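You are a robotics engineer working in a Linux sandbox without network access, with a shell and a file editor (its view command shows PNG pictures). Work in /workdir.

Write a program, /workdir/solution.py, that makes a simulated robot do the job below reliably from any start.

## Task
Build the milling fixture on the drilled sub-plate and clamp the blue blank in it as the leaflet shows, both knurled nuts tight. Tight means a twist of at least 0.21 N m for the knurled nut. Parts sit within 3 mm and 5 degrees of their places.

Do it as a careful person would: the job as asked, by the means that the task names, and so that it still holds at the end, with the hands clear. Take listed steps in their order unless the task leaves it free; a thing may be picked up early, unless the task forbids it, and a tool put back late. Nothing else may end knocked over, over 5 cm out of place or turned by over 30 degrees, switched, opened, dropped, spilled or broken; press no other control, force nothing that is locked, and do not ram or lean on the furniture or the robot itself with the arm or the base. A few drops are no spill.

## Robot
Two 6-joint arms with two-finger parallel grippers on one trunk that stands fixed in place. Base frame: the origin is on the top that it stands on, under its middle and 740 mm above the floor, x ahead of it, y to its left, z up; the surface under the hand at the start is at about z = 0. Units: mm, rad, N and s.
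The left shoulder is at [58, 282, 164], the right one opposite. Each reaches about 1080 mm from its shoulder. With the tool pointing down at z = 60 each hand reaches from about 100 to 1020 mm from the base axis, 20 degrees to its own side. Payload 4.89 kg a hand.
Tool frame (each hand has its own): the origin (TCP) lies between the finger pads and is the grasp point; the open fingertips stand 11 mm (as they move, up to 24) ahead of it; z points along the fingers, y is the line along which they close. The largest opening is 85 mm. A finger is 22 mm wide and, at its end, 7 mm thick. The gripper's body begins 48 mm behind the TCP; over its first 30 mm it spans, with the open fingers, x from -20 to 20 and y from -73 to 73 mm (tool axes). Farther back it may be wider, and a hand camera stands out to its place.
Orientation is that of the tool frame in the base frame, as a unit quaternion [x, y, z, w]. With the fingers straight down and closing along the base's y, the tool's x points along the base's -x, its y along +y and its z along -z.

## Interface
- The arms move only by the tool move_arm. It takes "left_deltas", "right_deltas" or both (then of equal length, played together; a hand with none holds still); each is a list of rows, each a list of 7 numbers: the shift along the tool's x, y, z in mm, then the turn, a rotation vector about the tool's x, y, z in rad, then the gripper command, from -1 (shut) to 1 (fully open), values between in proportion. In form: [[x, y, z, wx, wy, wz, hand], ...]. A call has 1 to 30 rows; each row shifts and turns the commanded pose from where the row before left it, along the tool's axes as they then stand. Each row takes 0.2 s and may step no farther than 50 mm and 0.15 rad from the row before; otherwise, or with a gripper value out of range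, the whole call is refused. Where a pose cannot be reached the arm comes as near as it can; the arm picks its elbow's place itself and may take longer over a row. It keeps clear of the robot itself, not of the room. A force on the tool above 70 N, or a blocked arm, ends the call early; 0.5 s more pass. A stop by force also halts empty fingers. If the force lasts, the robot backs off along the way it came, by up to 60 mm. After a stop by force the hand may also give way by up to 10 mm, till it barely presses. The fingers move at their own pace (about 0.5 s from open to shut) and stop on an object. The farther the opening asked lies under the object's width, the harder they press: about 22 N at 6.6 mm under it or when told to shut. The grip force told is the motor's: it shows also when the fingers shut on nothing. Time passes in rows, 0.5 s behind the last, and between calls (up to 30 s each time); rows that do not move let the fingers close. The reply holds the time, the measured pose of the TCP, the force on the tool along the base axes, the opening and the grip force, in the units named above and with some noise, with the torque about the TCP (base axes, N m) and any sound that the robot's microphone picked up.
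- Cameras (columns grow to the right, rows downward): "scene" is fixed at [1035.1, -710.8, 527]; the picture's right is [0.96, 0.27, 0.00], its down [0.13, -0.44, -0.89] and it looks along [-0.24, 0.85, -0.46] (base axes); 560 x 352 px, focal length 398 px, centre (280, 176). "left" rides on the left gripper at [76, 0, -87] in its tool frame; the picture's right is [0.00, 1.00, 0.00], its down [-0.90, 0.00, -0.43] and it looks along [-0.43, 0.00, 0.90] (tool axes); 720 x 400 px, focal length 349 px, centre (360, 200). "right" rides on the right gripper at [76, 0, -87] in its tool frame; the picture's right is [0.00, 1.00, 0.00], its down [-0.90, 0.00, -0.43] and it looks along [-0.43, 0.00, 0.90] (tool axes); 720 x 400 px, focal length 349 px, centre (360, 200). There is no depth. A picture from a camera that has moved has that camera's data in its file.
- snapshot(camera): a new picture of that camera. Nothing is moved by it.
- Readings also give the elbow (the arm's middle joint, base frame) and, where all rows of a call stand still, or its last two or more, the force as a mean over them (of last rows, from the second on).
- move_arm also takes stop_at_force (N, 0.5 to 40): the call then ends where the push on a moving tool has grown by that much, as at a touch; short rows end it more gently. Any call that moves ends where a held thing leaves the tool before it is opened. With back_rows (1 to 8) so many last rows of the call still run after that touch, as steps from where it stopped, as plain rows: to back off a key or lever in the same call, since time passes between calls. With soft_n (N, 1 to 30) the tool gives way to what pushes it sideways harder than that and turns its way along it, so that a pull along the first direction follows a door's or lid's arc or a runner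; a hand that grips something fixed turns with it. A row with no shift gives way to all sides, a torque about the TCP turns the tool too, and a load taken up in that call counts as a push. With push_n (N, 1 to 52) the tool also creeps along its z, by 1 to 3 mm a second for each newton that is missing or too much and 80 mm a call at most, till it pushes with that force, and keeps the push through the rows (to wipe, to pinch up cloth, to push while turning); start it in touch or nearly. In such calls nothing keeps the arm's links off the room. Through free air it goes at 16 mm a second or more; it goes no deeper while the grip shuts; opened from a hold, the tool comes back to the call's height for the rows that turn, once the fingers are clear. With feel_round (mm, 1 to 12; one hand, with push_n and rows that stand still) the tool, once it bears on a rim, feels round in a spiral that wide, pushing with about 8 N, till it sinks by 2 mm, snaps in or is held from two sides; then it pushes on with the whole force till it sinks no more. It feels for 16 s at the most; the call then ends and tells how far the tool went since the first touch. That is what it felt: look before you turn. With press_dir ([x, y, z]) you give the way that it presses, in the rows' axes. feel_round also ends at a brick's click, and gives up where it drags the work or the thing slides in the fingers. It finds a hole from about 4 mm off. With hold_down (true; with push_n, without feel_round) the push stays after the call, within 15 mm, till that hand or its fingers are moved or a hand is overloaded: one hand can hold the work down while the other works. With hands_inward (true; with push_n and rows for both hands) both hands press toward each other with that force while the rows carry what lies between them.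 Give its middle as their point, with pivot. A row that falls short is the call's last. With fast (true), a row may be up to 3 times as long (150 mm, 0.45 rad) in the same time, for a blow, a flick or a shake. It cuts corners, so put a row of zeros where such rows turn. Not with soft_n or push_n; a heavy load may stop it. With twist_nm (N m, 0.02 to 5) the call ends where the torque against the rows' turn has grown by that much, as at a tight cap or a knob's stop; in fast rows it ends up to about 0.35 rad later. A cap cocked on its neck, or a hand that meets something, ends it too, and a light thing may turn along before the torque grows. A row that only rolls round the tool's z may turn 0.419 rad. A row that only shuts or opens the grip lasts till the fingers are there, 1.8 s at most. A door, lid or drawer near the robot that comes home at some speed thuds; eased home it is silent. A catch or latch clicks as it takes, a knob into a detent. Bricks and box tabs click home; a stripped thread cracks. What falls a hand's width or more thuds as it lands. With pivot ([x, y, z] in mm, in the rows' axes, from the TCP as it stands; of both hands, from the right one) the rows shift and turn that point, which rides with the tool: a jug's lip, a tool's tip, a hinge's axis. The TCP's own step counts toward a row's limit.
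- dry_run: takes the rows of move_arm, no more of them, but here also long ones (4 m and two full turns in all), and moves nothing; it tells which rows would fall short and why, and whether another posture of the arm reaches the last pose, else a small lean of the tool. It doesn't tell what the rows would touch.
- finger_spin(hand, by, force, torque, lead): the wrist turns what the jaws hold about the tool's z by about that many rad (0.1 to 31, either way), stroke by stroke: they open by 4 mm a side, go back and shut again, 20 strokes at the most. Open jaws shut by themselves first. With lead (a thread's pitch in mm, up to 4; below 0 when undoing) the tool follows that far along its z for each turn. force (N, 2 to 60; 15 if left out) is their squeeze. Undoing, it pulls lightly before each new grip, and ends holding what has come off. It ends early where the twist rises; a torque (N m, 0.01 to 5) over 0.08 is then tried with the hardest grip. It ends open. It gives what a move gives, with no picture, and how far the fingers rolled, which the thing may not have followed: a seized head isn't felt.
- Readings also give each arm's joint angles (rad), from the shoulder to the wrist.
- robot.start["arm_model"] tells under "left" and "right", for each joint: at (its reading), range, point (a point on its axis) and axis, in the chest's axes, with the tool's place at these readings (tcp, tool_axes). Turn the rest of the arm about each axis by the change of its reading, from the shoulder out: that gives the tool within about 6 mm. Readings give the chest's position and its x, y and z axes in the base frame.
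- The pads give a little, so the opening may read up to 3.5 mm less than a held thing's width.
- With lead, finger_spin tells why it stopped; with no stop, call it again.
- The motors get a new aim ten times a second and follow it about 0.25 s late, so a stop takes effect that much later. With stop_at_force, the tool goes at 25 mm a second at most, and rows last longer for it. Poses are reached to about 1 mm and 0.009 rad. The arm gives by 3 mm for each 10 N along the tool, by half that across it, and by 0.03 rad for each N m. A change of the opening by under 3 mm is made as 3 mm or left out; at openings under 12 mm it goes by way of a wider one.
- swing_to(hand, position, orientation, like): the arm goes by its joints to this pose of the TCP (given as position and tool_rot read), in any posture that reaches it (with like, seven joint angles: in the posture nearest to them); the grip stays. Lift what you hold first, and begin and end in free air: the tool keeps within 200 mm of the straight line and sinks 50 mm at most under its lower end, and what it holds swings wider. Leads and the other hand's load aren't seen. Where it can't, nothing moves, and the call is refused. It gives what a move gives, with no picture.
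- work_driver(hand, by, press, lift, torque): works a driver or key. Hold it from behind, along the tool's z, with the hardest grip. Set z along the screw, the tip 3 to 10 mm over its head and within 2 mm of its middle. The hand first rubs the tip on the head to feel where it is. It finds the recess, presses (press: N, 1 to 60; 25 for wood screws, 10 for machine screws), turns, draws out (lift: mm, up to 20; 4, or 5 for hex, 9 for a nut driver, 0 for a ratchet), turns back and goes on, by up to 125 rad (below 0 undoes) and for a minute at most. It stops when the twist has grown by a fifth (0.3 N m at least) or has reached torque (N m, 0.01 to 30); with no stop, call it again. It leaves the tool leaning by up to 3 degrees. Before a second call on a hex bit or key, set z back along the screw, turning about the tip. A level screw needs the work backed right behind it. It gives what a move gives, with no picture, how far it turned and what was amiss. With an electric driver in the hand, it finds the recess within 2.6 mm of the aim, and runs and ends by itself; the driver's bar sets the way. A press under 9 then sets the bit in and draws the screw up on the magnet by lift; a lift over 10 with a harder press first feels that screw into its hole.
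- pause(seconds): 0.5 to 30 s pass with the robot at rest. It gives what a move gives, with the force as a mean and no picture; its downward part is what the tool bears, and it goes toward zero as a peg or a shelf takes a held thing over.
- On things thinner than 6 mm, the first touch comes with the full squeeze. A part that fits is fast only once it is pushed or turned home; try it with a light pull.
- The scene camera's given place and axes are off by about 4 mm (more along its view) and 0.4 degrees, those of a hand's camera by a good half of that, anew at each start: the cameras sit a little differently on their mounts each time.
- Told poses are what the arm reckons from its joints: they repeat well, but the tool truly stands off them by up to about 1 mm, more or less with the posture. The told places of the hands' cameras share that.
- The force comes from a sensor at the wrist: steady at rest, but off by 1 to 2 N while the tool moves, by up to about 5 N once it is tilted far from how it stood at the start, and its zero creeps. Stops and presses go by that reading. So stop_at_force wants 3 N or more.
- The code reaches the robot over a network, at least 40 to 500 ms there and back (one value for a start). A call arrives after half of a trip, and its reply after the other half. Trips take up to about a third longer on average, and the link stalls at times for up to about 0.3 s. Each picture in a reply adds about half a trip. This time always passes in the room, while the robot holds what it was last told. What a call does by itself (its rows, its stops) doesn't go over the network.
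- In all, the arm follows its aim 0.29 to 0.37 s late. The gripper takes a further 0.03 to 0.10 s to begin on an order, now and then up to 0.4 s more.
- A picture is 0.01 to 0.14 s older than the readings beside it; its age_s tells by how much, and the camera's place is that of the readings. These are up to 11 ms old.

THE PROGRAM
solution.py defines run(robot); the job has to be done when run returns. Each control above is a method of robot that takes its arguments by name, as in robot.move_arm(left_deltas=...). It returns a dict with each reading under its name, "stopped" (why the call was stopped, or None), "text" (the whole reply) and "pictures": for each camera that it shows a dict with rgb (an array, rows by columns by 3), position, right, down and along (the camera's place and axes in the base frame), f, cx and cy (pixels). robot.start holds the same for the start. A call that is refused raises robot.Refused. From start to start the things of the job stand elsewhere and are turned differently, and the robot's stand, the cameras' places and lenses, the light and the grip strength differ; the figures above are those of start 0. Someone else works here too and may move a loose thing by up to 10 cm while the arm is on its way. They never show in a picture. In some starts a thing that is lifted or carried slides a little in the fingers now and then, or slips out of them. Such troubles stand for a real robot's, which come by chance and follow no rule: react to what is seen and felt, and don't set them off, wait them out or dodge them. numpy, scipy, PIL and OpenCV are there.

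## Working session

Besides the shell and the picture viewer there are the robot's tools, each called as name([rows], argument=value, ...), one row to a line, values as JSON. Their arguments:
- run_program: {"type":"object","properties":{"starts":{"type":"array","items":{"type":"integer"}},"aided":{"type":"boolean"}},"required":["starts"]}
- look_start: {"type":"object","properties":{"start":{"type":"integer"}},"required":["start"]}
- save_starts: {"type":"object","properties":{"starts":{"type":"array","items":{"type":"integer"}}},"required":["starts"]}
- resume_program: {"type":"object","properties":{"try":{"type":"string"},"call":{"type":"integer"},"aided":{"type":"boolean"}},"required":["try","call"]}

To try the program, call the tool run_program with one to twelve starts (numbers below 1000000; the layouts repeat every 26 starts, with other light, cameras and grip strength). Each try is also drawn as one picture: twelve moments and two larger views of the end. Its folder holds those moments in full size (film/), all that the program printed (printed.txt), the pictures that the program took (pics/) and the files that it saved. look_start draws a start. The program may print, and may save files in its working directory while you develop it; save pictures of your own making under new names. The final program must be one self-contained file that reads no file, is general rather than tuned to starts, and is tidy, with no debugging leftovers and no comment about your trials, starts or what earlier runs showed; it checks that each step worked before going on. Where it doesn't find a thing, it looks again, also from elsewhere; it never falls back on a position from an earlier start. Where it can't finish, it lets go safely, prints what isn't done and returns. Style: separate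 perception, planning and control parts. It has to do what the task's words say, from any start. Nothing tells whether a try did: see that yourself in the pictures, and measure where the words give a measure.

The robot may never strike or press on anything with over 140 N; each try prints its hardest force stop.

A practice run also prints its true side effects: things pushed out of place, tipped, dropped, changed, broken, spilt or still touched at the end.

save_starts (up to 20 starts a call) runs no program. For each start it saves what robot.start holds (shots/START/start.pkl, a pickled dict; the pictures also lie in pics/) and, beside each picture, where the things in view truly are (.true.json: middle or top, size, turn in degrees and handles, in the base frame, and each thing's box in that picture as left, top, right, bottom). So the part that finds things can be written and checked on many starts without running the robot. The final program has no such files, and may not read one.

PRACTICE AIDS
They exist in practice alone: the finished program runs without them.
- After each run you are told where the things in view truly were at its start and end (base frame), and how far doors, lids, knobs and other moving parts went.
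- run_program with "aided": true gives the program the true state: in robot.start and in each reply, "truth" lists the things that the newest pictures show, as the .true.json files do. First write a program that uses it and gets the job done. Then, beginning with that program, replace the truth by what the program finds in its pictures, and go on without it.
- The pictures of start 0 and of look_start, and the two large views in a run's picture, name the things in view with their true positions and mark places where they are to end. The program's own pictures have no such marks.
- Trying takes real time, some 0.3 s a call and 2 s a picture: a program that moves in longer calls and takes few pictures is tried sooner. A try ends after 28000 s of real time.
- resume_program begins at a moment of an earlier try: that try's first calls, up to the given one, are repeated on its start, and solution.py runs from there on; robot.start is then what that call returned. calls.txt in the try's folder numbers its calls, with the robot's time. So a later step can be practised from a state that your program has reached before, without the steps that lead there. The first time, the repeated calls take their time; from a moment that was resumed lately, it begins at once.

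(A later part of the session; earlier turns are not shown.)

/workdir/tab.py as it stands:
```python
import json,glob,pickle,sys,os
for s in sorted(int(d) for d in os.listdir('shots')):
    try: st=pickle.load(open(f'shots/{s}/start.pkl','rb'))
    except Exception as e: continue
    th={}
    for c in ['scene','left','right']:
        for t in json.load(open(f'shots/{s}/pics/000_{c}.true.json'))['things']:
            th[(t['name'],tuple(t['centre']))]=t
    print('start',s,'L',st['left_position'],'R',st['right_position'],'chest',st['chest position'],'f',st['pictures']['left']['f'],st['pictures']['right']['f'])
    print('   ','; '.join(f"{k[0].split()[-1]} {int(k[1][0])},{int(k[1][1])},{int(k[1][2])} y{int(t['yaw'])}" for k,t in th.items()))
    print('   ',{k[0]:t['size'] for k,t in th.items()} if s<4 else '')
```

```bash
cd /workdir && cat src/d_control.py src/e_job.py
```

```text
# ======================================================================================
# Control
# ======================================================================================

class Setback(Exception):
    """A step did not work out; it may be tried again after a new look."""


class Arm:
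    """One arm with its gripper and hand camera."""

    def __init__(self, robot, side):
        self.robot, self.side = robot, side
        self.reach = Reach(robot.start, side)
        self.read(robot.start)
        self.command = 1.0
        self.load = None
        self.mount = inverse(self.tool) @ View(robot.start["pictures"][side]).told
        self.mount_error = np.eye(4)
        self.palette = None

    def read(self, reply):
        def own(name):
            return reply[f"{self.side}_{name}"]

        self.tool = pose(own("position"), Rotation.from_quat(own("tool_rot")).as_matrix())
        self.force, self.torque = np.array(own("force")), np.array(own("wrist_torque"))
        self.gap, self.joints = own("finger_gap"), own("joint angles")
        self.stopped, self.text = reply["stopped"], reply["text"]

    def look(self):
        view = View(self.robot.snapshot(camera=self.side)["pictures"][self.side], self.mount_error, gap=self.gap)
        view.tool = self.tool = view.told @ inverse(self.mount)
        return view

    def play(self, poses, rest=2, **options):
        """Moves through the poses, one to a row, and rests. Returns whether it ran to its end."""
        steps = [inverse(a) @ b for a, b in zip([self.tool, *poses], poses)] + [np.eye(4)] * rest
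        rows = [[*map(float, step[:3, 3]), *map(float, turn_vector(step[:3, :3])), self.command] for step in steps]
        for first in range(0, len(rows), 30):
            self.read(self.robot.move_arm(**{f"{self.side}_deltas": rows[first:first + 30]}, **options))
            if self.stopped:
                return False
        return True

    def go(self, goal, step=12.0, turn_step=0.07):
        if not self.play(self.reach.line(self.tool, goal, step, turn_step)):
            raise Setback(f"the {self.side} arm was stopped on its way: {self.stopped}")

    def settle(self, goal):
        """Goes a short way, and corrects what the joints' play leaves over."""
        for _ in range(3):
            self.go(goal)
            miss = inverse(goal) @ self.tool
            if np.linalg.norm(miss[:3, 3]) < 0.7 and np.linalg.norm(turn_vector(miss[:3, :3])) < 0.012:
                break

    def travel(self, goal, obstacles):
        """Goes to a pose by a clear route, more gently when it carries something."""
        way = self.reach.route(self.tool, goal, self.gap, obstacles, self.load)
        if way is None:
            raise Setback(f"no clear way for the {self.side} arm")
        for stop in way:
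            self.go(stop, *((24.0, 0.09) if self.load else (36.0, 0.13)))

    def probe(self, goal, force=5.0):
        """Creeps toward a pose until it touches something. Returns how far short it stayed."""
        self.play(self.reach.line(self.tool, goal, 2.5), rest=1, stop_at_force=force)
        return float(np.linalg.norm(goal[:3, 3] - self.tool[:3, 3]))

    def feel_down(self, force=10.0, width=4.0):
        """Presses the held part down, feeling round for the hole if it bears on a rim."""
        down = [float(v) for v in -self.tool[2, :3]]
        self.play([], rest=4, push_n=force, feel_round=width, press_dir=down)

    def open(self, gap):
        self.command, self.load = float(np.clip(gap / 42.5 - 1, -1, 1)), None
        self.play([], rest=1)
        self.play([], rest=2)

    def shut(self):
        self.command = -1.0
        self.play([], rest=1)
        self.play([], rest=2)

    def holds(self, width):
        return width - 3.6 < self.gap < width + 2.0

    def roll(self, angle, **options):
        """Turns the tool about its own axis. Returns whether it got all the way."""
        count = int(abs(angle) / 0.14) + 1
        return self.play([self.tool @ flat_pose(0, 0, 0, a) for a in np.linspace(0, angle, count + 1)[1:]], **options)

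    def spin(self, **options):
        self.read(self.robot.finger_spin(hand=self.side, **options))
        self.command, self.load = float(self.gap / 42.5 - 1), None

    def unfold(self):
        """Rises clear of the table, and changes to the posture that the planner knows if need be."""
        self.play([raised(self.tool, h) for h in np.linspace(0, max(0.0, 450 - self.tool[2, 3]), 12)[1:]])
        above_base = self.reach.base + (140, 180 * self.reach.outward, 436)
        for position in (above_base, above_base + (0, 0, 80), above_base + (100, 60 * self.reach.outward, 0)):
            if abs(self.joints[0]) < np.pi / 2 and self.joints[5] > 0:
                return
            try:
                self.read(self.robot.swing_to(hand=self.side, position=position.tolist(), orientation=[0, 1, 0, 0],
                                              like=[0, 0, 0, 1.5, 1.5, np.pi / 2, 0]))
            except self.robot.Refused:
                continue


# ======================================================================================
# The job
# ======================================================================================

NUT_TORQUE, NUT_PITCH = 0.32, 1.25
ASIDE = -110.0      # a stand with its middle at this y is out of the left arm's way
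TABLE_SPOTS = [(850, 110), (900, 340), (700, 340), (970, 80), (850, 480), (700, 100), (650, 500)]
STAND_SPOTS = [(540, 90), (230, 110)]

# The leaflet's steps: each part with its place in the plate's frame, the far places first.
STEPS = ([("button", pose((*at, PLATE_TOP))) for at in BUTTON_HOLES]
         + [("pin", pose((*at, PLATE_TOP))) for at in PIN_HOLES]
         + [("post", pose((*at, PLATE_TOP))) for at in POST_HOLES]
         + [("blank", pose((0, 0, 36)))]
         + [("strap", flat_pose(*at, 60, np.pi * (at[0] > 0)) @ pose((-STRAP_STUD_HOLE, 0, 0))) for at in STUDS[::-1]]
         + [("washer", pose((*at, 72))) for at in STUDS[::-1]]
         + [("nut", pose((*at, 80))) for at in STUDS[::-1]])


class Job:
    def __init__(self, robot):
        self.left, self.right = Arm(robot, "left"), Arm(robot, "right")
        self.plate = self.rack = None
        self.stands = {}        # each leaflet stand, with the pose it was found in
        self.pegs = []          # pegs that stand in a hole other than their own
        self.loose = []         # parts that lie on the table
        self.placed = []
        self.steps = list(STEPS)

    def bodies(self, without=None):
        known = [self.plate, self.rack, *self.stands, *self.pegs, *self.loose, *self.placed]
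        return [body for body in known if body is not None and body is not without]

    # ---- looking round

    def park(self, arm):
        home = tool_pose(arm.reach.base + (490, 30 * arm.reach.outward, 286), 0.0)
        if np.linalg.norm(home[:3, 3] - arm.tool[:3, 3]) > 10:
            arm.travel(home, self.bodies())

    def use(self, arm):
        self.park(self.right if arm is self.left else self.left)

    def view_of(self, arm, point, distance, choice=0, **options):
        """A picture of a point from the handiest pose, or from a later choice; None if out of reach."""
        tools = plan_views(arm.reach, arm.mount, arm.tool, point, distance, self.bodies(), **options)
        if not tools:
            return None
        self.use(arm)
        if arm.load is None and arm.gap < 80:
            arm.open(85)
        arm.travel(tools[min(choice, len(tools) - 1)], self.bodies())
        arm.play([], rest=1)
        return arm.look()

    def survey(self):
        for arm in (self.left, self.right):
            arm.unfold()
        for spot, distance in itertools.product(TABLE_SPOTS, (620, 560)):
            view = self.view_of(self.left, (*spot, 0), distance)
            frame = view and find_plate(view)
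            if frame is not None:
                self.plate = Body("plate", frame)
                break
        else:
            raise Setback("the sub-plate was not found")
        sightings = [self.survey_stand(spot) for spot in STAND_SPOTS]
        self.calibrate(self.left)
        for stand, view in filter(None, sightings):
            view.camera = view.told @ self.left.mount_error
            self.stands[stand] = stand.pose = refit_stand(view, raised(stand.pose, -stand.pose[2, 3]), 0.2)[0]
        self.survey_loose()
        self.calibrate(self.right)
        self.survey_rack()

    def survey_stand(self, spot):
        for choice, aside in enumerate((0, 0, 90, -90)):
            view = self.view_of(self.left, (spot[0], spot[1] + aside, 130), 500, 2 * choice)
            stand = view and find_stand(view, self.plate)
            if stand and all(apart(stand.pose, other.pose) > 100 for other in self.stands):
                self.stands[stand] = stand.pose
                return stand, view
        return None

    def calibrate(self, arm):
        toward = unit((self.plate.middle - arm.reach.base) * (1, 1, 0))
        heading = np.arctan2(toward[1], toward[0])
        views = [self.view_of(arm, self.plate.middle - 45 * toward, distance, yaws=[heading + deg(yaw)])
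                 for distance, yaw in ((360, 0), (260, 0), (260, 70), (260, -70))]
        views = [view for view in views if view]
        arm.mount_error, frame, quality = calibrate(views, self.plate.pose, list(self.stands))
        if quality < GOOD_FIT:
            raise Setback(f"the {arm.side} camera could not be matched to the sub-plate")
        self.plate.pose = frame
        arm.palette = Palette.around(views[0], frame)

    def survey_rack(self):
        for choice, spot in enumerate(((840, -190), (840, -190), (750, -300), (900, -350))):
            view = self.view_of(self.right, (*spot, 0), 380, choice)
            self.rack = view and find_rack(view, self.right.palette)
            if self.rack:
                break
        else:
            raise Setback("the rack was not found")
        counts = {kind: sum(step[0] == kind for step in self.steps) for kind in PEGS}
        for choice in range(3):
            view = self.view_of(self.right, self.rack.middle, 260, choice)
            self.pegs = find_pegs(view, self.rack, counts)
            if len(self.pegs) == sum(counts.values()):
                return

    def survey_loose(self):
        """Looks over the table until every loose part that is still needed has been seen."""
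        wanted = sorted(kind for kind, _ in self.steps if kind not in PEGS)
        fixed, found = [body for body in self.bodies() if body not in self.loose], []
        for spot in TABLE_SPOTS:
            view = self.view_of(self.left, (*spot, 0), 400)
            found += find_loose(view, self.left.palette, fixed) if view else []
            distinct = []
            for _, body in sorted(found, key=lambda item: -item[0]):
                if all(apart(body.pose, other.pose) > 18 for other in distinct):
                    distinct.append(body)
            if sorted(body.kind for body in distinct) == wanted:
                break
        self.loose = distinct

    def sight(self, arm, part, expected, span=6.0):
        """Where the hand's camera now sees a part that should be at this pose; raises if it does not."""
        yaw_span = deg(4) if part.kind in ("blank", "strap") else 0.0
        frame, quality = locate(arm.look(), part.kind, expected, self.bodies(part), span, yaw_span)
        if quality < 0.35:
            raise Setback(f"the {part.kind} is not where it should be")
        return frame

    # ---- the leaflet stands

    def slide(self, stand, goal):
        """Slides a leaflet stand by its top edge, taking just its weight."""
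        arm = self.left
        self.use(arm)
        plan = plan_slide(arm.reach, stand, goal, self.bodies(stand))
        if plan is None:
            raise Setback("a leaflet stand cannot be slid")
        grasp = stand.pose @ plan.grip
        arm.travel(backed(grasp, STANDOFF), self.bodies())
        arm.open(STAND_GAP)
        arm.settle(backed(grasp, STANDOFF))
        if arm.probe(grasp, 4.0) < 5:
            arm.shut()
        if arm.holds(3.0) and arm.gap > 1.0:
            arm.go(raised(arm.tool, 2.0))
            arm.go(raised(goal @ plan.grip, 2.0), 10.0, 0.02)
            arm.go(raised(arm.tool, -2.0))
            stand.pose = goal
        arm.open(STAND_GAP)
        arm.go(backed(arm.tool, STANDOFF))
        view = self.view_of(arm, stand.middle, 500)
        frame, quality = refit_stand(view, stand.pose, 0.2)
        stand.pose = frame if quality > GOOD_FIT else stand.pose

    def with_room(self, planner, part):
        """The planner's result for the left arm, after sliding aside as few stands as that takes."""
        aside = {stand: shifted(home, (0, ASIDE - home[1, 3], 0)) for stand, home in self.stands.items()}
        in_place = [stand for stand in aside if apart(stand.pose, aside[stand]) > 30]
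        for count in range(len(in_place) + 1):
            for group in itertools.combinations(in_place[::-1], count):
                plan = planner([Body("stand", aside[b]) if b in group else b for b in self.bodies(part)])
                if plan is not None:
                    for stand in group:
                        self.slide(stand, aside[stand])
                    return planner(self.bodies(part)) if group else plan
        return None

    def restore_stands(self):
        for stand, home in self.stands.items():
            for _ in range(3):
                if apart(stand.pose, home) > 20 or abs(wrap(yaw_of(stand.pose) - yaw_of(home))) > deg(10):
                    self.slide(stand, home)

    # ---- handling the parts

    def reach_for(self, arm, part, grip, gap):
        """Comes up to a part, looks at it afresh and returns the hand's pose on it."""
        self.use(arm)
        arm.travel(backed(part.pose @ grip, STANDOFF), self.bodies())
        arm.open(gap)
        part.pose = self.sight(arm, part, part.pose)
        grasp = part.pose @ grip
        if np.any(arm.reach.margins([grasp], gap, self.bodies(part)) < (1.0, 3.0, 0.0)):
            raise Setback(f"the {part.kind} needs another grip")
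        arm.settle(backed(grasp, 30.0))
        return grasp

    def pick(self, arm, part, grip):
        grasp = self.reach_for(arm, part, grip, opening(part.kind))
        if arm.probe(grasp, 6.0) > 3:
            raise Setback(f"the fingers met something on their way to the {part.kind}")
        arm.settle(grasp)
        arm.shut()
        if not arm.holds(WIDTHS[part.kind]):
            raise Setback(f"the fingers missed the {part.kind}")
        offset = (inverse(arm.tool) @ grasp)[:3, 3] * (1, 0, 1)
        arm.load = Body(part.kind, shifted(inverse(grip), offset))
        for group in (self.pegs, self.loose):
            if part in group:
                group.remove(part)
        arm.go(raised(arm.tool, clearing_height(part.kind, part.pose)), 5.0)

    def line_up(self, arm, goal, height):
        """Brings the held part over its goal by sight. Returns the hand's pose with the part home."""
        arm.travel(raised(goal @ inverse(arm.load.pose), height + 12), self.bodies())
        if not arm.holds(WIDTHS[arm.load.kind]):
            raise Setback(f"the {arm.load.kind} has slipped out of the fingers")
        arm.play([], rest=1)
        view = arm.look()
        arm.load.pose, quality = find_held(view, arm.load)
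        if goal[2, 3] >= PLATE_TOP - 1:
            blockers = self.bodies(self.plate) + [Body(arm.load.kind, view.tool @ arm.load.pose)]
            seen, quality = refine([view], self.plate.shape, self.plate.pose, blockers, (1.5, 1.5, 0.7, 0, 0, 0.003))
            if quality > 0.35:
                goal = seen @ inverse(self.plate.pose) @ goal
        home = goal @ inverse(arm.load.pose)
        arm.settle(raised(home, height + 7))
        return home

    def put(self, arm, goal):
        """Sets the held part down at its goal, lets go and checks that it is there."""
        kind = arm.load.kind
        depth = clearing_height(kind, goal) - 12.0
        for _ in range(3):
            home = self.line_up(arm, goal, depth)
            arm.probe(raised(home, -3.0))
            if depth and arm.tool[2, 3] - home[2, 3] > 6.5:
                arm.feel_down()
            if depth and 1.5 < arm.tool[2, 3] - home[2, 3] < 7.5:
                arm.probe(raised(arm.tool, -10.0), 10.0)
            if arm.tool[2, 3] - home[2, 3] < 7.5:
                break
            arm.go(raised(arm.tool, home[2, 3] + depth + 12 - arm.tool[2, 3]), 5.0)
        else:
            raise Setback(f"the {kind} does not go home")
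        arm.open(opening(kind))
        arm.go(backed(arm.tool, STANDOFF), 8.0)
        part = Body(kind, goal)
        part.pose = self.sight(arm, part, goal, 3.0)
        return part

    def drag(self, arm, part, plan):
        touch = self.reach_for(arm, part, plan.grip, PRESS_GAP)
        arm.settle(raised(touch, 6.0))
        arm.probe(raised(touch, -6.0), 4.0)
        if abs(arm.tool[2, 3] - touch[2, 3]) > 4.5:
            raise Setback("the fingers did not land on the blank")
        end = plan.goal @ inverse(part.pose) @ arm.tool
        arm.go(raised(arm.tool, -3.5))
        arm.go(end, 4.0, 0.025)
        arm.go(raised(arm.tool, 10.0))
        arm.go(backed(arm.tool, STANDOFF))
        part.pose = plan.goal
        part.pose = self.sight(arm, part, plan.goal, 14.0)

    def screw_on(self, arm, goal):
        """Starts the held nut on its stud, runs it down and tightens it."""
        home = self.line_up(arm, goal, ENTRY["nut"])
        arm.probe(raised(home, 2.0), 4.0)
        arm.feel_down(6.0, 3.0)
        arm.roll(min(4.5, ROLL_LIMIT + arm.reach.solve(arm.tool[None])[1][0]), push_n=5.0)
        for _ in range(4):
            arm.spin(by=19.0, force=15.0, torque=NUT_TORQUE, lead=NUT_PITCH)
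            if arm.stopped or "why" in arm.text:
                break
        arm.shut()
        arm.roll(0.5, twist_nm=0.25)
        arm.open(opening("nut"))
        arm.go(backed(arm.tool, STANDOFF), 8.0)
        part = Body("nut", goal)
        part.pose = self.sight(arm, part, goal, 3.0)
        return part

    # ---- the leaflet's steps

    def advance_peg(self, kind, goal):
        """Takes a peg to its hole, or to a nearer one from which the left hand can take it on."""
        peg = min((body for body in self.pegs if body.kind == kind), key=lambda body: apart(body.pose, goal))
        for arm in (self.right, self.left):
            plan = plan_transfer(arm.reach, kind, peg.pose, goal, self.bodies(peg))
            if plan is not None:
                self.pick(arm, peg, plan.grip)
                return self.put(arm, plan.goal)
        for hole in (self.plate.pose @ place for later, place in self.steps[1:] if later == kind):
            plan = plan_transfer(self.right.reach, kind, peg.pose, hole, self.bodies(peg))
            if plan is not None and apart(hole, peg.pose) > 5:
                self.pick(self.right, peg, plan.grip)
                self.pegs.append(self.put(self.right, plan.goal))
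                return None
        raise Setback(f"no hand can take the {kind} to its hole")

    def advance_loose(self, kind, goal):
        """Takes a loose part to its place, or first to a spot from which that can be done."""
        arm, leans = self.left, [0.0] if kind == "nut" else LEANS
        part = min((body for body in self.loose if body.kind == kind), key=lambda body: apart(body.pose, goal))
        plan = self.with_room(lambda obstacles: plan_transfer(arm.reach, kind, part.pose, goal, obstacles, leans), part)
        if plan is not None:
            self.pick(arm, part, plan.grip)
            return self.screw_on(arm, plan.goal) if kind == "nut" else self.put(arm, plan.goal)
        plan = self.with_room(lambda obstacles: plan_staging(arm.reach, kind, part.pose, goal, obstacles, leans), part)
        if plan is None:
            raise Setback(f"the {kind} is out of reach")
        if kind == "blank":
            self.drag(arm, part, plan)
        else:
            self.pick(arm, part, plan.grip)
            self.loose.append(self.put(arm, plan.goal))
        return None

    def build(self):
        while self.steps:
            kind, place = self.steps[0]
            advance = self.advance_peg if kind in PEGS else self.advance_loose
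            part = advance(kind, self.plate.pose @ place)
            if part is not None:
                self.placed.append(part)
                self.steps.pop(0)


def run(robot):
    job = Job(robot)
    try:
        job.survey()
        job.build()
    except Setback as trouble:
        print("Not done:", trouble)
        return
    job.restore_stands()
    job.park(job.left)
```

```bash
cd /workdir && cat dev/debug.py dev/lib.py dev/lg dev/show.py build.sh; python3 tab.py; ls runs
```

```text
# ---- DEV ONLY
import pickle as _pickle, time as _time, traceback as _tb, functools as _ft
np.set_printoptions(precision=1, suppress=True, linewidth=200)
_LOG = open('log.txt', 'w'); _S = dict(n=0, t=0, call=0, truth={}, job=None)
def _log(*a): print(f"[{_S['call']} {_S['t']:.0f}]", *a, file=_LOG, flush=True)
def _fmt(v):
    if isinstance(v, np.ndarray) and v.shape == (4, 4):
        return f"{v[:3,3]}y{np.degrees(yaw_of(v)):.1f}t{np.degrees(np.arccos(min(1,abs(v[2,2])))):.1f}"
    if isinstance(v, Body): return v.kind + _fmt(v.pose)
    if isinstance(v, Transfer): return f"T(m{v.merit:.1f} grip{_fmt(v.grip)} goal{_fmt(v.goal)})"
    if isinstance(v, Arm): return v.side
    if isinstance(v, View): return f"v{getattr(v,'n','')}"
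    if isinstance(v, (float, np.floating)): return f"{v:.2f}"
    if isinstance(v, (list, tuple)): return '(' + ' '.join(map(_fmt, v)) + ')' if len(v) < 10 else '(..)'
    if isinstance(v, (Job, Reach, Shape, Palette)) or callable(v): return ''
    return str(v)
class _Robot:
    def __init__(s, r): s.r = r; s.start = r.start; s.Refused = r.Refused
    def __getattr__(s, name):
        def call(**kw):
            o = getattr(s.r, name)(**kw); _S['call'] += 1; _S['t'] = o.get('t', _S['t']); _S['last'] = o
            extra = [l for l in o['text'].split('\n') if l and not l.startswith(('left_', 'right_', 't:', 'chest', 'hardest')) and 'joints allow' not in l]
            opts = {k: v for k, v in kw.items() if 'deltas' not in k and k != 'press_dir'}
            if name != 'snapshot':
                side = kw.get('hand') or ('left' if 'left_deltas' in kw else 'right')
                if extra or opts: _log('     ', name, opts, o[side + '_position'], 'f', o[side + '_force'], 'tq', o[side + '_wrist_torque'], 'gap', o[side + '_finger_gap'], *[e[:150] for e in extra])
                arm = _S['job'] and getattr(_S['job'], side)
                if arm and arm.load and o.get('truth'):
                    T = pose(o[side + '_position'], Rotation.from_quat(o[side + '_tool_rot']).as_matrix())
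                    c = [x for x in o['truth'] if arm.load.kind in x['name']]
                    if c:
                        x = min(c, key=lambda x: np.linalg.norm(np.array(x['centre']) - T[:3, 3])); r = apply(inverse(T), x['centre'])
                        if _S.get('held') is arm.load and np.linalg.norm(r - _S['rel']) > 2.0: _log('SLID', arm.load.kind, 'tool', r - _S['rel'], 'base', T[:3, :3] @ (r - _S['rel']), 'tilt', x['tilt'], 'at', x['centre'])
                        _S['held'], _S['rel'] = arm.load, r
            return o
        return call
def _truth(kind, near):
    t = _S['last'].get('truth')
    if not t: return ''
    c = [x for x in t if {'strap': 'strap', 'stand': 'leaflet'}.get(kind, kind) in x['name']]
    if not c: return 'TRUTH none'
    x = min(c, key=lambda x: np.linalg.norm(np.array(x['centre']) - near))
    return f"TRUTH {x['centre']} y{x['yaw']} t{x['tilt']} z{x['foot_top_z']}"
def _wrap(owner, name, before=False, args=True):
    f = owner[name] if isinstance(owner, dict) else getattr(owner, name)
    @_ft.wraps(f)
    def g(*a, **k):
        if before: _log('>', name, *map(_fmt, a))
        t = _time.process_time()
        try: r = f(*a, **k)
        except Setback as e: _log('!!', name, e); raise
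        t = _time.process_time() - t
        if not before:
            tail = ''
            if name == 'locate': tail = _truth(a[1], r[0][:3, 3])
            if name == 'find_held': tail = 'world ' + _fmt(a[0].tool @ r[0]) + _truth(a[1].kind, a[0].tool[:3, 3])
            if name != 'locate' or sys._getframe(1).f_code.co_name in ('sight', 'search'):
                _log('  ', name, *(map(_fmt, a) if args else ()), '=>', _fmt(r), tail, f'{t:.1f}s' if t > 1 else '')
        return r
    if isinstance(owner, dict): owner[name] = g
    else: setattr(owner, name, g)
import sys
_look = Arm.look
def _look2(s):
    v = _look(s); _S['n'] += 1; v.n = _S['n']; o = _S['last']
    _pickle.dump(dict(pictures=o['pictures'], truth=o.get('truth'), err=s.mount_error, gap=s.gap, tool=v.tool, palette=s.palette and (s.palette.table, s.palette.metal),
                      load=s.load and (s.load.kind, s.load.pose), bodies=[(b.kind, b.pose) for b in _S['job'].bodies()]), open(f'v{v.n}.pkl', 'wb'))
    return v
Arm.look = _look2
for _n in ('locate', 'find_held', 'find_stand', 'refit_stand', 'find_plate', 'find_rack', 'find_pegs', 'find_loose', 'calibrate', 'plan_staging', 'plan_slide'):
    if _n in globals() and _n != 'refit_stand': _wrap(globals(), _n, args=_n in ('locate', 'find_held', 'find_stand'))
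for _n in ('pick', 'put', 'drag', 'slide', 'screw_on', 'recover', 'survey_loose'):
    if hasattr(Job, _n): _wrap(Job, _n, before=True)
_wrap(Job, 'line_up')
_init = Job.__init__
def _init2(s, r): _init(s, r); _S['job'] = s
Job.__init__ = _init2
_run = run
def run(robot):
    try: _run(_Robot(robot))
    except Exception: _log(_tb.format_exc()); print(_tb.format_exc()[-600:])
    _log('END cpu', round(_time.process_time()))
import glob,pickle,json,sys,time
for _f in sorted(glob.glob('/workdir/src/*.py')): exec(compile(open(_f).read(),_f,'exec'))
np.set_printoptions(precision=2,suppress=True,linewidth=200)
MOUNT=pose((76,0,-87),Rotation.from_matrix(np.array([[0,1,0],[-.9026,0,-.4305],[-.4305,0,.9026]]).T).as_matrix())
def getview(path,err=np.eye(4),gap=85.0):
    if path.endswith('.pkl'):
        o=pickle.load(open(path,'rb')); pic=list(o['pictures'].values())[0]
    else:
        pic=json.load(open(path[:-4]+'.json')); pic['rgb']=cv2.imread(path)[...,::-1].copy(); o={}
    v=View(pic,err,None,gap); v.tool=v.told@inverse(MOUNT); v.raw=pic['rgb']; v.truth=o.get('truth'); return v
def overlay(view,items,blockers=(),zoom=4,half=60,centre=None,gamma=0.8):
    c=view.project(apply(items[0][1],SHAPES[items[0][0]].middle)) if centre is None else np.array(centre)
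    hw,hh=(half,half) if np.isscalar(half) else half
    M=np.array([[zoom,0,(hw-c[0])*zoom],[0,zoom,(hh-c[1])*zoom]],float)
    im=cv2.warpAffine(((view.raw/255.)**gamma*255).astype(np.uint8),M,(int(2*hw*zoom),int(2*hh*zoom)),flags=cv2.INTER_CUBIC)
    for k,fr in items:
        e=view.visible_edges(SHAPES[k],fr,blockers)
        for p in view.project(apply(fr,e[:,:3]))*zoom+M[:,2]: cv2.circle(im,(round(p[0]),round(p[1])),1 if zoom>=2 else 0,(255,0,255),-1)
    return im
def sheet(ims,cols,path='/workdir/pics/m.png'):
    h=max(i.shape[0] for i in ims); w=max(i.shape[1] for i in ims); rows=-(-len(ims)//cols)
    W=np.zeros((rows*h,cols*w,3),np.uint8)
    for k,i in enumerate(ims): W[(k//cols)*h:(k//cols)*h+i.shape[0],(k%cols)*w:(k%cols)*w+i.shape[1]]=i
    cv2.imwrite(path,W[...,::-1])
KIND={'heel post':'post','locating pin':'pin','rest button':'button','milling blank':'blank','strap clamp':'strap','thick washer':'washer','knurled nut':'nut','leaflet':'stand'}
def truth_bodies(things):
    out=[]
    for t in things:
        k=KIND.get(t['name'])
        if not k: continue
        x,y,z=t['centre']; yaw=deg(t['yaw'])
        if k in PEGS: f=flat_pose(x,y,t['foot_top_z'][0]+SHANK)
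        elif k=='stand': f=flat_pose(x,y,0,yaw-np.pi/2)
        elif k=='strap': f=flat_pose(x,y,t['foot_top_z'][0],yaw+np.pi)
        else: f=flat_pose(x,y,t['foot_top_z'][0],yaw)
        out.append(Body(k,f))
    return out
def layout(n):
    things=[]
    for f in sorted(glob.glob(f'/workdir/shots/{n%26}/pics/*.true.json')):
        for t in json.load(open(f))['things']:
            if not any(t['centre']==u['centre'] for u in things): things.append(t)
    b=truth_bodies(things)
    if sum(x.kind=='stand' for x in b)<2: b.append(Body('stand',flat_pose(214,110,0,np.pi)))
    return [Body('plate',flat_pose(835,110,0,np.pi/2)),Body('rack',flat_pose(840,-190,0,np.pi/2))]+b
def rv(run,n):
    o=pickle.load(open(glob.glob(f'/workdir/runs/{run}*/v{n}.pkl')[0],'rb')); pic=list(o['pictures'].values())[0]
    v=View(pic,o['err'],o['tool'],o['gap']); v.raw=pic['rgb']; v.truth=o['truth']; v.bodies=[Body(*b[:2]) for b in o['bodies']]
    v.palette=o['palette'] and Palette(*o['palette']); v.load=o['load'] and Body(*o['load']); return v
def full(v,extra=(),zoom=1):
    return overlay(v,[(b.kind,b.pose) for b in list(v.bodies)+list(extra)],zoom=zoom,half=(360,200),centre=(360,200),gamma=1)
#!/bin/bash
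# lg run-dir-glob [sed range]
sed -n "${2:-1,\$}p" /workdir/runs/$1/log.txt | sed 's/; the commanded pose.*//; s/stopped in row/STOP/; s/the force on the tool changed by as much as was asked//; s/(right hand)://; s/(left hand)://; s/move_arm//; s/the [a-z]* tool went since the first touch/went/; s/t0\.0//g; s/(\.\.) [0-9.]* [0-9.]*//; s/   */ /g; s/prior None//; s/stop_at_force/saf/; s/\[ */[/g; s/it sank and bears again, or is held from two sides/sank/' | cut -c1-${W:-210}
exec(open('/workdir/dev/lib.py').read())
sheet([full(rv(sys.argv[1],n)) for n in sys.argv[2:]],2)
#!/bin/bash
# build.sh [final]
cd /workdir; cat src/*.py > solution.py
[ "$1" = final ] || cat dev/debug.py >> solution.py
python3 -c "import ast;ast.parse(open('solution.py').read())" && wc -l solution.py
start 0 L [544.7, 280.3, 378.8] R [653.2, -282.2, 271.4] chest [-0.1, 0.1, 164.1] f 349.2 349.2
    post 815,-256,34 y-180; post 815,-212,34 y-180; pin 815,-168,26 y-180; pin 815,-124,26 y-180; button 865,-256,18 y-180; button 865,-212,18 y-180; button 865,-168,18 y-180; blank 993,107,12 y75; clamp 723,313,6 y121; washer 933,344,4 y153; clamp 828,408,6 y97; washer 930,389,4 y177; nut 1000,360,9 y-153; nut 953,289,9 y158; leaflet 547,125,133 y83
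    {'heel post': [20.0, 20.0, 55.0], 'locating pin': [16.0, 16.0, 40.0], 'rest button': [16.0, 16.0, 24.0], 'milling blank': [144.0, 54.0, 24.0], 'strap clamp': [86.0, 26.0, 12.0], 'thick washer': [23.0, 23.0, 8.0], 'knurled nut': [30.0, 30.0, 18.0], 'leaflet': [420.0, 193.0, 265.0]}
start 1 L [613.7, 330.1, 304.3] R [653.3, -281.9, 303.8] chest [-0.1, 0.2, 164.0] f 349.2 349.2
    post 815,-256,34 y-180; post 815,-212,34 y-180; pin 815,-168,26 y-180; pin 815,-124,26 y-180; button 865,-256,18 y-180; button 865,-212,18 y-180; button 865,-168,18 y-180; blank 973,156,12 y102; clamp 706,395,6 y58; washer 934,335,4 y163; clamp 723,273,6 y85; washer 981,397,4 y173; nut 825,389,9 y167; nut 829,442,9 y-173; leaflet 565,113,133 y91; calculator 500,580,10 y76
    {'heel post': [20.0, 20.0, 55.0], 'locating pin': [16.0, 16.0, 40.0], 'rest button': [16.0, 16.0, 24.0], 'milling blank': [144.0, 54.0, 24.0], 'strap clamp': [86.0, 26.0, 12.0], 'thick washer': [23.0, 23.0, 8.0], 'knurled nut': [30.0, 30.0, 18.0], 'leaflet': [420.0, 193.0, 265.0], 'calculator': [100.0, 145.0, 20.0]}
start 2 L [576.8, 264.2, 340.2] R [653.6, -282.0, 271.9] chest [-0.0, 0.1, 164.0] f 349.2 349.2
    post 815,-256,34 y-180; post 815,-212,34 y-180; pin 815,-168,26 y-180; pin 815,-124,26 y-180; button 865,-256,18 y-180; button 865,-212,18 y-180; button 865,-168,18 y-180; blank 1019,117,12 y89; clamp 611,284,6 y53; washer 981,224,4 y170; clamp 816,387,6 y95; washer 964,386,4 y155; nut 942,329,9 y-172; nut 983,442,9 y-144; leaflet 550,-20,133 y78
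    {'heel post': [20.0, 20.0, 55.0], 'locating pin': [16.0, 16.0, 40.0], 'rest button': [16.0, 16.0, 24.0], 'milling blank': [144.0, 54.0, 24.0], 'strap clamp': [86.0, 26.0, 12.0], 'thick washer': [23.0, 23.0, 8.0], 'knurled nut': [30.0, 30.0, 18.0], 'leaflet': [420.0, 193.0, 265.0]}
start 3 L [528.3, 188.5, 337.6] R [653.3, -282.2, 271.7] chest [0.1, -0.1, 163.8] f 349.2 349.2
    post 815,-256,34 y-180; post 815,-212,34 y-180; pin 815,-168,26 y-180; pin 815,-124,26 y-180; button 865,-256,18 y-180; button 865,-212,18 y-180; button 865,-168,18 y-180; blank 1003,89,12 y79; clamp 734,387,6 y105; washer 867,330,4 y-165; clamp 797,420,6 y97; washer 937,317,4 y176; nut 959,250,9 y-144; nut 971,429,9 y-178; leaflet 574,6,133 y72; leaflet 214,110,133 y-90
    {'heel post': [20.0, 20.0, 55.0], 'locating pin': [16.0, 16.0, 40.0], 'rest button': [16.0, 16.0, 24.0], 'milling blank': [144.0, 54.0, 24.0], 'strap clamp': [86.0, 26.0, 12.0], 'thick washer': [23.0, 23.0, 8.0], 'knurled nut': [30.0, 30.0, 18.0], 'leaflet': [420.0, 193.0, 265.0]}
start 4 L [512.8, 226.8, 353.0] R [653.2, -282.0, 271.5] chest [0.0, 0.0, 164.2] f 349.2 349.2
    post 815,-256,34 y-180; post 815,-212,34 y-180; pin 815,-168,26 y-180; pin 815,-124,26 y-180; button 865,-256,18 y-180; button 865,-212,18 y-180; button 865,-168,18 y-180; blank 951,30,12 y93; clamp 743,327,6 y68; washer 969,312,4 y158; clamp 824,360,6 y114; washer 913,304,4 y-159; nut 931,366,9 y170; nut 1032,332,9 y-174; leaflet 551,34,133 y107; leaflet 214,110,133 y-90
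    
start 5 L [523.2, 202.7, 374.4] R [653.3, -282.1, 271.8] chest [-0.1, -0.1, 164.1] f 349.2 349.2
    post 815,-256,34 y-180; post 815,-212,34 y-180; pin 815,-168,26 y-180; pin 815,-124,26 y-180; button 865,-256,18 y-180; button 865,-212,18 y-180; button 865,-168,18 y-180; blank 963,129,12 y106; clamp 758,391,6 y104; washer 952,254,4 y-175; clamp 829,362,6 y90; washer 876,332,4 y144; nut 948,334,9 y145; nut 1035,398,9 y178; leaflet 576,22,133 y77; leaflet 214,110,133 y-90
    
start 6 L [520.2, 210.1, 310.3] R [653.2, -282.7, 309.4] chest [-0.1, 0.0, 164.2] f 349.2 349.2
    post 815,-256,34 y-180; post 815,-212,34 y-180; pin 815,-168,26 y-180; pin 815,-124,26 y-180; button 865,-256,18 y-180; button 865,-212,18 y-180; button 865,-168,18 y-180; blank 985,13,12 y128; clamp 744,370,6 y98; washer 800,318,4 y161; clamp 801,395,6 y100; washer 893,402,4 y-142; nut 939,331,9 y166; nut 957,438,9 y-175; leaflet 515,18,133 y82; leaflet 214,110,133 y-90
    
start 7 L [601.9, 299.4, 306.4] R [653.3, -281.3, 306.0] chest [0.0, 0.1, 163.8] f 349.2 349.2
    post 815,-256,34 y-180; post 815,-212,34 y-180; pin 815,-168,26 y-180; pin 815,-124,26 y-180; button 865,-256,18 y-180; button 865,-212,18 y-180; button 865,-168,18 y-180; blank 960,73,12 y97; clamp 627,344,6 y99; washer 953,317,4 y-172; clamp 741,301,6 y82; washer 980,391,4 y-142; nut 965,257,9 y179; nut 818,453,9 y163; leaflet 620,-17,133 y88; calculator 500,580,10 y76
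    
start 8 L [524.6, 199.1, 345.1] R [653.7, -281.9, 271.6] chest [-0.1, -0.0, 164.2] f 349.2 349.2
    post 815,-256,34 y-180; post 815,-212,34 y-180; pin 815,-168,26 y-180; pin 815,-124,26 y-180; button 865,-256,18 y-180; button 865,-212,18 y-180; button 865,-168,18 y-180; blank 1001,38,12 y80; clamp 740,361,6 y75; washer 886,357,4 y-150; clamp 823,364,6 y78; washer 941,423,4 y165; nut 942,314,9 y-177; nut 988,400,9 y-177; leaflet 580,209,133 y84; leaflet 214,110,133 y-90
    
start 9 L [511.9, 230.0, 351.3] R [653.4, -281.5, 271.9] chest [-0.0, -0.0, 164.0] f 349.2 349.2
    post 815,-256,34 y-180; post 815,-212,34 y-180; pin 815,-168,26 y-180; pin 815,-124,26 y-180; button 865,-256,18 y-180; button 865,-212,18 y-180; button 865,-168,18 y-180; blank 1011,159,12 y109; clamp 735,345,6 y102; washer 806,307,4 y164; clamp 824,393,6 y97; washer 910,401,4 y-177; nut 965,327,9 y166; nut 900,461,9 y165; leaflet 543,19,133 y99; leaflet 214,110,133 y-90
    
start 10 L [610.9, 269.4, 305.9] R [653.0, -282.0, 305.4] chest [-0.0, 0.0, 164.2] f 349.2 349.2
    post 815,-256,34 y-180; post 815,-212,34 y-180; pin 815,-168,26 y-180; pin 815,-124,26 y-180; button 865,-256,18 y-180; button 865,-212,18 y-180; button 865,-168,18 y-180; blank 967,17,12 y92; clamp 753,384,6 y76; washer 927,302,4 y149; clamp 815,335,6 y90; washer 858,356,4 y157; nut 979,287,9 y-150; nut 859,464,9 y-178; leaflet 624,82,133 y85; calculator 500,580,10 y76
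    
start 12 L [492.8, 268.6, 335.5] R [653.3, -281.9, 271.6] chest [0.2, 0.1, 164.1] f 349.2 349.2
    post 815,-256,34 y-180; post 815,-212,34 y-180; pin 815,-168,26 y-180; pin 815,-124,26 y-180; button 865,-256,18 y-180; button 865,-212,18 y-180; button 865,-168,18 y-180; blank 996,49,12 y111; clamp 702,396,6 y96; washer 945,253,4 y151; clamp 779,412,6 y64; washer 879,374,4 y169; nut 1043,327,9 y177; nut 960,341,9 y151; leaflet 551,127,133 y87; leaflet 214,110,133 y-90
    
002_start1
003_start0
004_start27
004_start28
004_start29
004_start30
004_start32
004_start33
004_start34
004_start35
004_start36
005_start29
006_start34
007_start0
008_start6
008_start8
009_start6
009_start8
010_start6
010_start8
011_start10
012_start6
013_start26
014_start27
015_start27
016_start27
017_start28
```

View /workdir/start0/pics/000_scene.png

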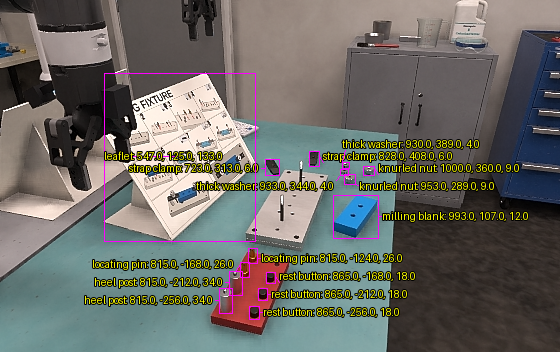

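```bash
cd /workdir && ls runs/017_start28 runs/015_start27 | head -120; dev/lg 017_start28 | head -40; cat dev/t11.py dev/t12.py dev/t9.py
```

```text
runs/015_start27:
calls.txt
film
film.png
log.txt
pics
printed.txt
solution.py
v1.pkl
v10.pkl
v11.pkl
v12.pkl
v13.pkl
v14.pkl
v15.pkl
v16.pkl
v17.pkl
v18.pkl
v19.pkl
v2.pkl
v20.pkl
v21.pkl
v22.pkl
v23.pkl
v24.pkl
v25.pkl
v26.pkl
v27.pkl
v28.pkl
v29.pkl
v3.pkl
v30.pkl
v31.pkl
v32.pkl
v33.pkl
v34.pkl
v35.pkl
v36.pkl
v37.pkl
v38.pkl
v39.pkl
v4.pkl
v40.pkl
v41.pkl
v42.pkl
v43.pkl
v44.pkl
v45.pkl
v5.pkl
v6.pkl
v7.pkl
v8.pkl
v9.pkl

runs/017_start28:
calls.txt
film
film.png
log.txt
pics
printed.txt
solution.py
v1.pkl
v10.pkl
v11.pkl
v12.pkl
v13.pkl
v14.pkl
v15.pkl
v16.pkl
v17.pkl
v18.pkl
v19.pkl
v2.pkl
v20.pkl
v21.pkl
v22.pkl
v23.pkl
v24.pkl
v3.pkl
v4.pkl
v5.pkl
v6.pkl
v7.pkl
v8.pkl
v9.pkl
[6 14] find_plate => [833.4 108.5 0. ]y89.9 
[9 18] find_stand v2 plate[833.4 108.5 0. ]y89.9 => stand[548.3 -20.4 8. ]y-11.7 
[12 23] find_stand v3 plate[833.4 108.5 0. ]y89.9 => stand[385.8 -46.7 -0.2]y180.0 
[24 47] calibrate => ([-0.9 1.1 2.1]y-0.0t0.2 [835.4 110. 0. ]y90.0 0.78) 
[24 47] > survey_loose 
[27 52] find_loose => ((0.85 blank[1019.8 117.4 -0. ]y89.3) (0.63 strap[611.6 284.5 -0. ]y-127.6) (0.74 strap[816.2 387.6 -0. ]y-85.3)) 
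[30 58] find_loose => ((0.82 blank[1019.5 117.7 -0. ]y89.5) (0.68 strap[611.4 284.7 -0. ]y-128.1) (0.77 strap[816.2 387.2 -0. ]y-85.3) (0.80 washer[981.7 224.3 0. ]y119.8) (0.88 nut[942.4 329.7 -0. ]y119.8) (0.
[43 87] calibrate => ([0.7 -0.8 2.9]y-0.1t0.3 [835.7 110.2 0. ]y89.8 0.64) 
[46 92] find_rack => rack[840.8 -188.9 -0. ]y89.8 
[49 97] find_pegs => (post[816. -254.8 18. ]y89.8 post[815.9 -211.1 18. ]y89.8 pin[816.3 -123. 18. ]y89.8 pin[816.1 -167. 18. ]y89.8 button[866.1 -255.5 18. ]y89.8 button[865.9 -211.1 18. ]y89.8 button[866.2 -1
[49 97] > pick right button[866.2 -167.1 18. ]y89.8 [-0.6 2.1 27.2]y105.0t7.0
[53 106] locate v16 button [866.2 -167.1 18. ]y89.8 => ([866. -167.4 18. ]y89.8 0.74) TRUTH [865.0, -168.0, 18.0] y-180.0 t0 z[6.0, 30.0] 
[56 114] {'saf': 6.0} [863.8, -168.5, 45.6] f [-0.2, -0.4, 1.2] tq [0.07, 0.0, 0.0] gap 27.6
[60 122] > put right [819.6 52.3 24. ]y59.8
[64 129] find_held v17 button[1.7 0. 26.9]y104.9t7.0 => ([1.5 0.5 26.9]y104.9t7.3 0.60) world [819.6 52.6 48.1]y60.0t0.2TRUTH [819.0, 52.0, 48.0] y151.0 t0 z[36.0, 60.0] 
[65 131] line_up right [819.6 52.3 24. ]y59.8 12.00 => [817.8 52.3 50.4]y164.8t7.3 
[66 134] {'saf': 5.0} [818.2, 52.3, 51.0] f [0.4, -1.0, 1.2] tq [0.15, 0.05, 0.02] gap 16.1 STOP 10 
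[70 140] locate v18 button [819.6 52.3 24. ]y59.8 => ([820.1 52.5 24. ]y59.8 0.63) TRUTH [819.0, 52.0, 24.0] y151.0 t0 z[12.0, 36.0] 
[70 140] > pick left button[820.1 52.5 24. ]y59.8 [0. 0. 26.1]y90.0
[75 154] locate v19 button [820.1 52.5 24. ]y59.8 => ([819. 52.2 24. ]y59.8 0.67) TRUTH [819.0, 52.0, 24.0] y151.0 t0 z[12.0, 36.0] 
[77 160] {'saf': 6.0} [819.0, 52.6, 50.7] f [0.0, -0.4, 0.5] tq [0.05, -0.01, 0.01] gap 28.1
[83 171] > put left [835.9 168.2 24. ]y29.8
[86 175] find_held v20 button[-0.2 0. 26.4]y90.0 => ([-0.9 -0.6 26.4]y90.0t1.0 0.56) world [837.3 168.1 47.6]y29.7t1.2TRUTH [837.0, 169.0, 48.0] y121.0 t0 z[36.0, 60.0] 
[88 178] line_up left [835.9 168.2 24. ]y29.8 12.00 => [835.1 169.2 50.1]y120.0t1.0 
[89 182] {'saf': 5.0} [834.8, 169.3, 50.3] f [-0.3, -0.2, 1.0] tq [0.02, -0.04, 0.0] gap 16.1 STOP 10 
[93 187] locate v21 button [835.9 168.2 24. ]y29.8 => ([835.5 167.7 24. ]y29.8 0.65) TRUTH [835.0, 168.0, 24.0] y121.0 t0 z[12.0, 36.0] 
[93 187] > pick right button[865.9 -211.1 18. ]y89.8 [0. 2.1 27.2]y90.0t7.0
[99 202] locate v22 button [865.9 -211.1 18. ]y89.8 => ([866.1 -211.4 18. ]y89.8 0.74) TRUTH [865.0, -212.0, 18.0] y-180.0 t0 z[6.0, 30.0] 
[101 208] {'saf': 6.0} [863.7, -210.9, 45.9] f [0.1, -0.6, 0.8] tq [0.1, 0.03, 0.0] gap 27.6
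[105 216] > put right [819.6 52.3 24. ]y74.8
[109 223] find_held v23 button[1.6 0. 27. ]y90.0t7.0 => ([1.6 0.6 27. ]y90.0t7.6 0.61) world [820.3 52.4 48.1]y74.8t0.5TRUTH [819.0, 52.0, 48.0] y165.0 t0 z[36.0, 60.0] 
[112 229] line_up right [819.6 52.3 24. ]y74.8 12.00 => [817.8 52.2 50.6]y164.8t7.6 
[113 232] {'saf': 5.0} [818.0, 52.0, 50.8] f [0.3, 0.0, 1.6] tq [0.04, 0.02, -0.02] gap 16.1 STOP 10 
[117 238] locate v24 button [819.6 52.3 24. ]y74.8 => ([820. 52.2 24. ]y74.8 0.63) TRUTH [819.0, 52.0, 24.0] y165.0 t0 z[12.0, 36.0] 
[117 238] END cpu 10
exec(open('/workdir/dev/lib.py').read())
cal=pickle.load(open('dev/cal.pkl','rb'))
for s in (27,28,30,32,33,35,36):
    B=layout(s); vs=[getview(f'runs/004_start{s}/s{k}.pkl',cal[s] if k<8 else np.eye(4)) for k in range(10)]
    pal=Palette.around(vs[4],B[0].pose); print(s,pal)
    fixed=[b for b in B if b.kind in('plate','rack','stand')+PEGS]
    for k in (1,2,3,4):
        t=time.time(); out=[]
        for q,b in find_loose(vs[k],pal,fixed):
            n=min(B,key=lambda c:apart(c.pose,b.pose)); e=np.degrees(wrap(yaw_of(b.pose)-yaw_of(n.pose)))
            out.append(f"{b.kind[:2]}{'' if n.kind==b.kind else '!!'} q{q:.2f} d{apart(n.pose,b.pose):.1f}"+(f" y{e:.0f}" if b.kind in('strap','blank') else ''))
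        print('   ',k,round(time.time()-t,1),*out,sep=' | ')
    palr=Palette.around(vs[8],B[0].pose); t=time.time()
    r=find_rack(vs[8],palr); print('    rack',r.pose[:2,3],round(np.degrees(yaw_of(r.pose)),1),[(b.kind[:2],*b.pose[:2,3].round().tolist()) for b in find_pegs(vs[9],r,dict(post=2,pin=2,button=3))],round(time.time()-t,1))
    t=time.time(); m=[b for b in B if b.kind=='stand'][0]
    print('    stand',m.pose[:2,3],round(np.degrees(yaw_of(m.pose))),[(round(q,2),*b.pose[:2,3].round().tolist(),round(np.degrees(yaw_of(b.pose)))) for q,b in find_stands(vs[0])][:5],round(time.time()-t,1))
exec(open('/workdir/dev/lib.py').read())
st=pickle.load(open('shots/0/start.pkl','rb'))
L,R=Reach(st,'left'),Reach(st,'right')
def show(T): return None if T is None else (T[:3,3].round(),np.degrees(L.coordinates(T)[3:]).round())
s0=tool_pose((550,450,450),0)
for p,d in (((850,110,0),620),((540,90,130),500),((230,110,130),500),((214,-110,130),500),((970,80,0),400)):
    print(p,[show(t) for t in plan_views(L,MOUNT,s0,p,d,[])[:2]])
for n in (0,2,6,8,10):
    B=layout(n); P=B[0].pose
    for A in (L,R): print([len(plan_views(A,MOUNT,s0,B[0].middle,d,B,yaws=deg([y]))) for d,y in ((380,0),(290,0),(290,75),(290,-75))],end=' ')
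    st_=[b for b in B if b.kind=='stand']
    for s in st_:
        g=shifted(s.pose,(0,-110-s.pose[1,3],0)); pl=plan_slide(L,s,g,[b for b in B if b is not s]); print(pl and round(pl.merit,1),end=' ')
    print()
    part=[b for b in B if b.kind=='blank'][0]
    for s in st_[::-1]:
        s.pose=shifted(s.pose,(0,-110-s.pose[1,3],0)); t=time.time()
        pl=plan_staging(L,'blank',part.pose,P@pose((0,0,36)),[b for b in B if b is not part],LEANS)
        print(n,part.pose[:2,3],round(np.degrees(yaw_of(part.pose))),pl and (pl.goal[:2,3],round(np.degrees(yaw_of(pl.goal))),round(pl.merit,1),show(part.pose@pl.grip)),round(time.time()-t,1))
exec(open('/workdir/dev/lib.py').read())
st=pickle.load(open('shots/0/start.pkl','rb'))
L,R=Reach(st,'left'),Reach(st,'right')
def desc(reach,src,tr,obs,kind):
    if tr is None: return 'NONE'
    a,b=src@tr.grip,tr.goal@tr.grip
    m=reach.margins([a,b],opening(kind),obs)
    return f"m{tr.merit:.1f} lean{np.degrees(np.arcsin(tr.grip[2,0])):.0f} yaw {np.degrees(reach.coordinates(a)[5]):.0f}>{np.degrees(reach.coordinates(b)[5]):.0f} {m[0,:2].round(0)}{m[1,:2].round(0)}"
for n in [int(a) for a in sys.argv[1:]]:
    B=layout(n); P=B[0].pose; t0=time.time(); print('layout',n)
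    for kind,holes in (('button',BUTTON_HOLES),('pin',PIN_HOLES),('post',POST_HOLES)):
        parts=[b for b in B if b.kind==kind]
        for part,h in zip(parts[::-1],holes):
            obs=[b for b in B if b is not part]; goal=P@pose((*h,24))
            tr=plan_transfer(R,kind,part.pose,goal,obs)
            if tr is None:
                mid=P@pose((*holes[-1],24))
                t1=plan_transfer(R,kind,part.pose,mid,obs); t2=plan_transfer(L,kind,mid,goal,obs)
                print(' ',kind,h,'R',desc(R,part.pose,t1,obs,kind),'| L',desc(L,mid,t2,obs,kind))
            elif n==0: print(' ',kind,h,'R',desc(R,part.pose,tr,obs,kind))
            part.pose=goal
    for b in B:
        if b.kind=='stand': b.pose=shifted(b.pose,(0,-110-b.pose[1,3],0))
    goals={'blank':[P@pose((0,0,36))],'strap':[P@flat_pose(97,0,60,np.pi),P@flat_pose(-97,0,60,0)],'washer':[P@pose((x,0,72)) for x in (-92,92)],'nut':[P@pose((x,0,80)) for x in (-92,92)]}
    for kind,gs in goals.items():
        for part,goal in zip([b for b in B if b.kind==kind],gs):
            obs=[b for b in B if b is not part]
            tr=plan_transfer(L,kind,part.pose,goal,obs); print(' ',kind,part.pose[:2,3],round(np.degrees(yaw_of(part.pose))),desc(L,part.pose,tr,obs,kind)); part.pose=goal
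    print('  time',round(time.time()-t0,1))
```

```bash
cd /workdir && python3 dev/show.py 017 2 3 && ls runs/013_start26/v*.pkl | wc -l && dev/lg 015_start27 | grep -n "slide\|stand"
```

```text
30
2:[9 15] find_stand v2 plate[830.9 109.4 0. ]y90.1 => stand[560.4 112. 11.5]y1.4 
3:[12 20] find_stand v3 plate[830.9 109.4 0. ]y90.1 => stand[208. 105.3 0.6]y-179.9 
78:[232 421] > slide stand[210.3 109.8 0.1]y-179.8 [210.3 -110. 0.1]y-179.8
79:[233 426] plan_slide => T(m6.0 grip[-57. 0. 265.]y90.0t30.1 goal[210.3 -110. 0.1]y-179.8) 
81:[251 460] > slide stand[564.9 112.2 0.5]y1.5 [564.9 -110. 0.5]y1.5
82:[251 460] plan_slide => T(m6.0 grip[-57. 0. 265.]y90.0t30.1 goal[564.9 -110. 0.5]y1.5) 
```

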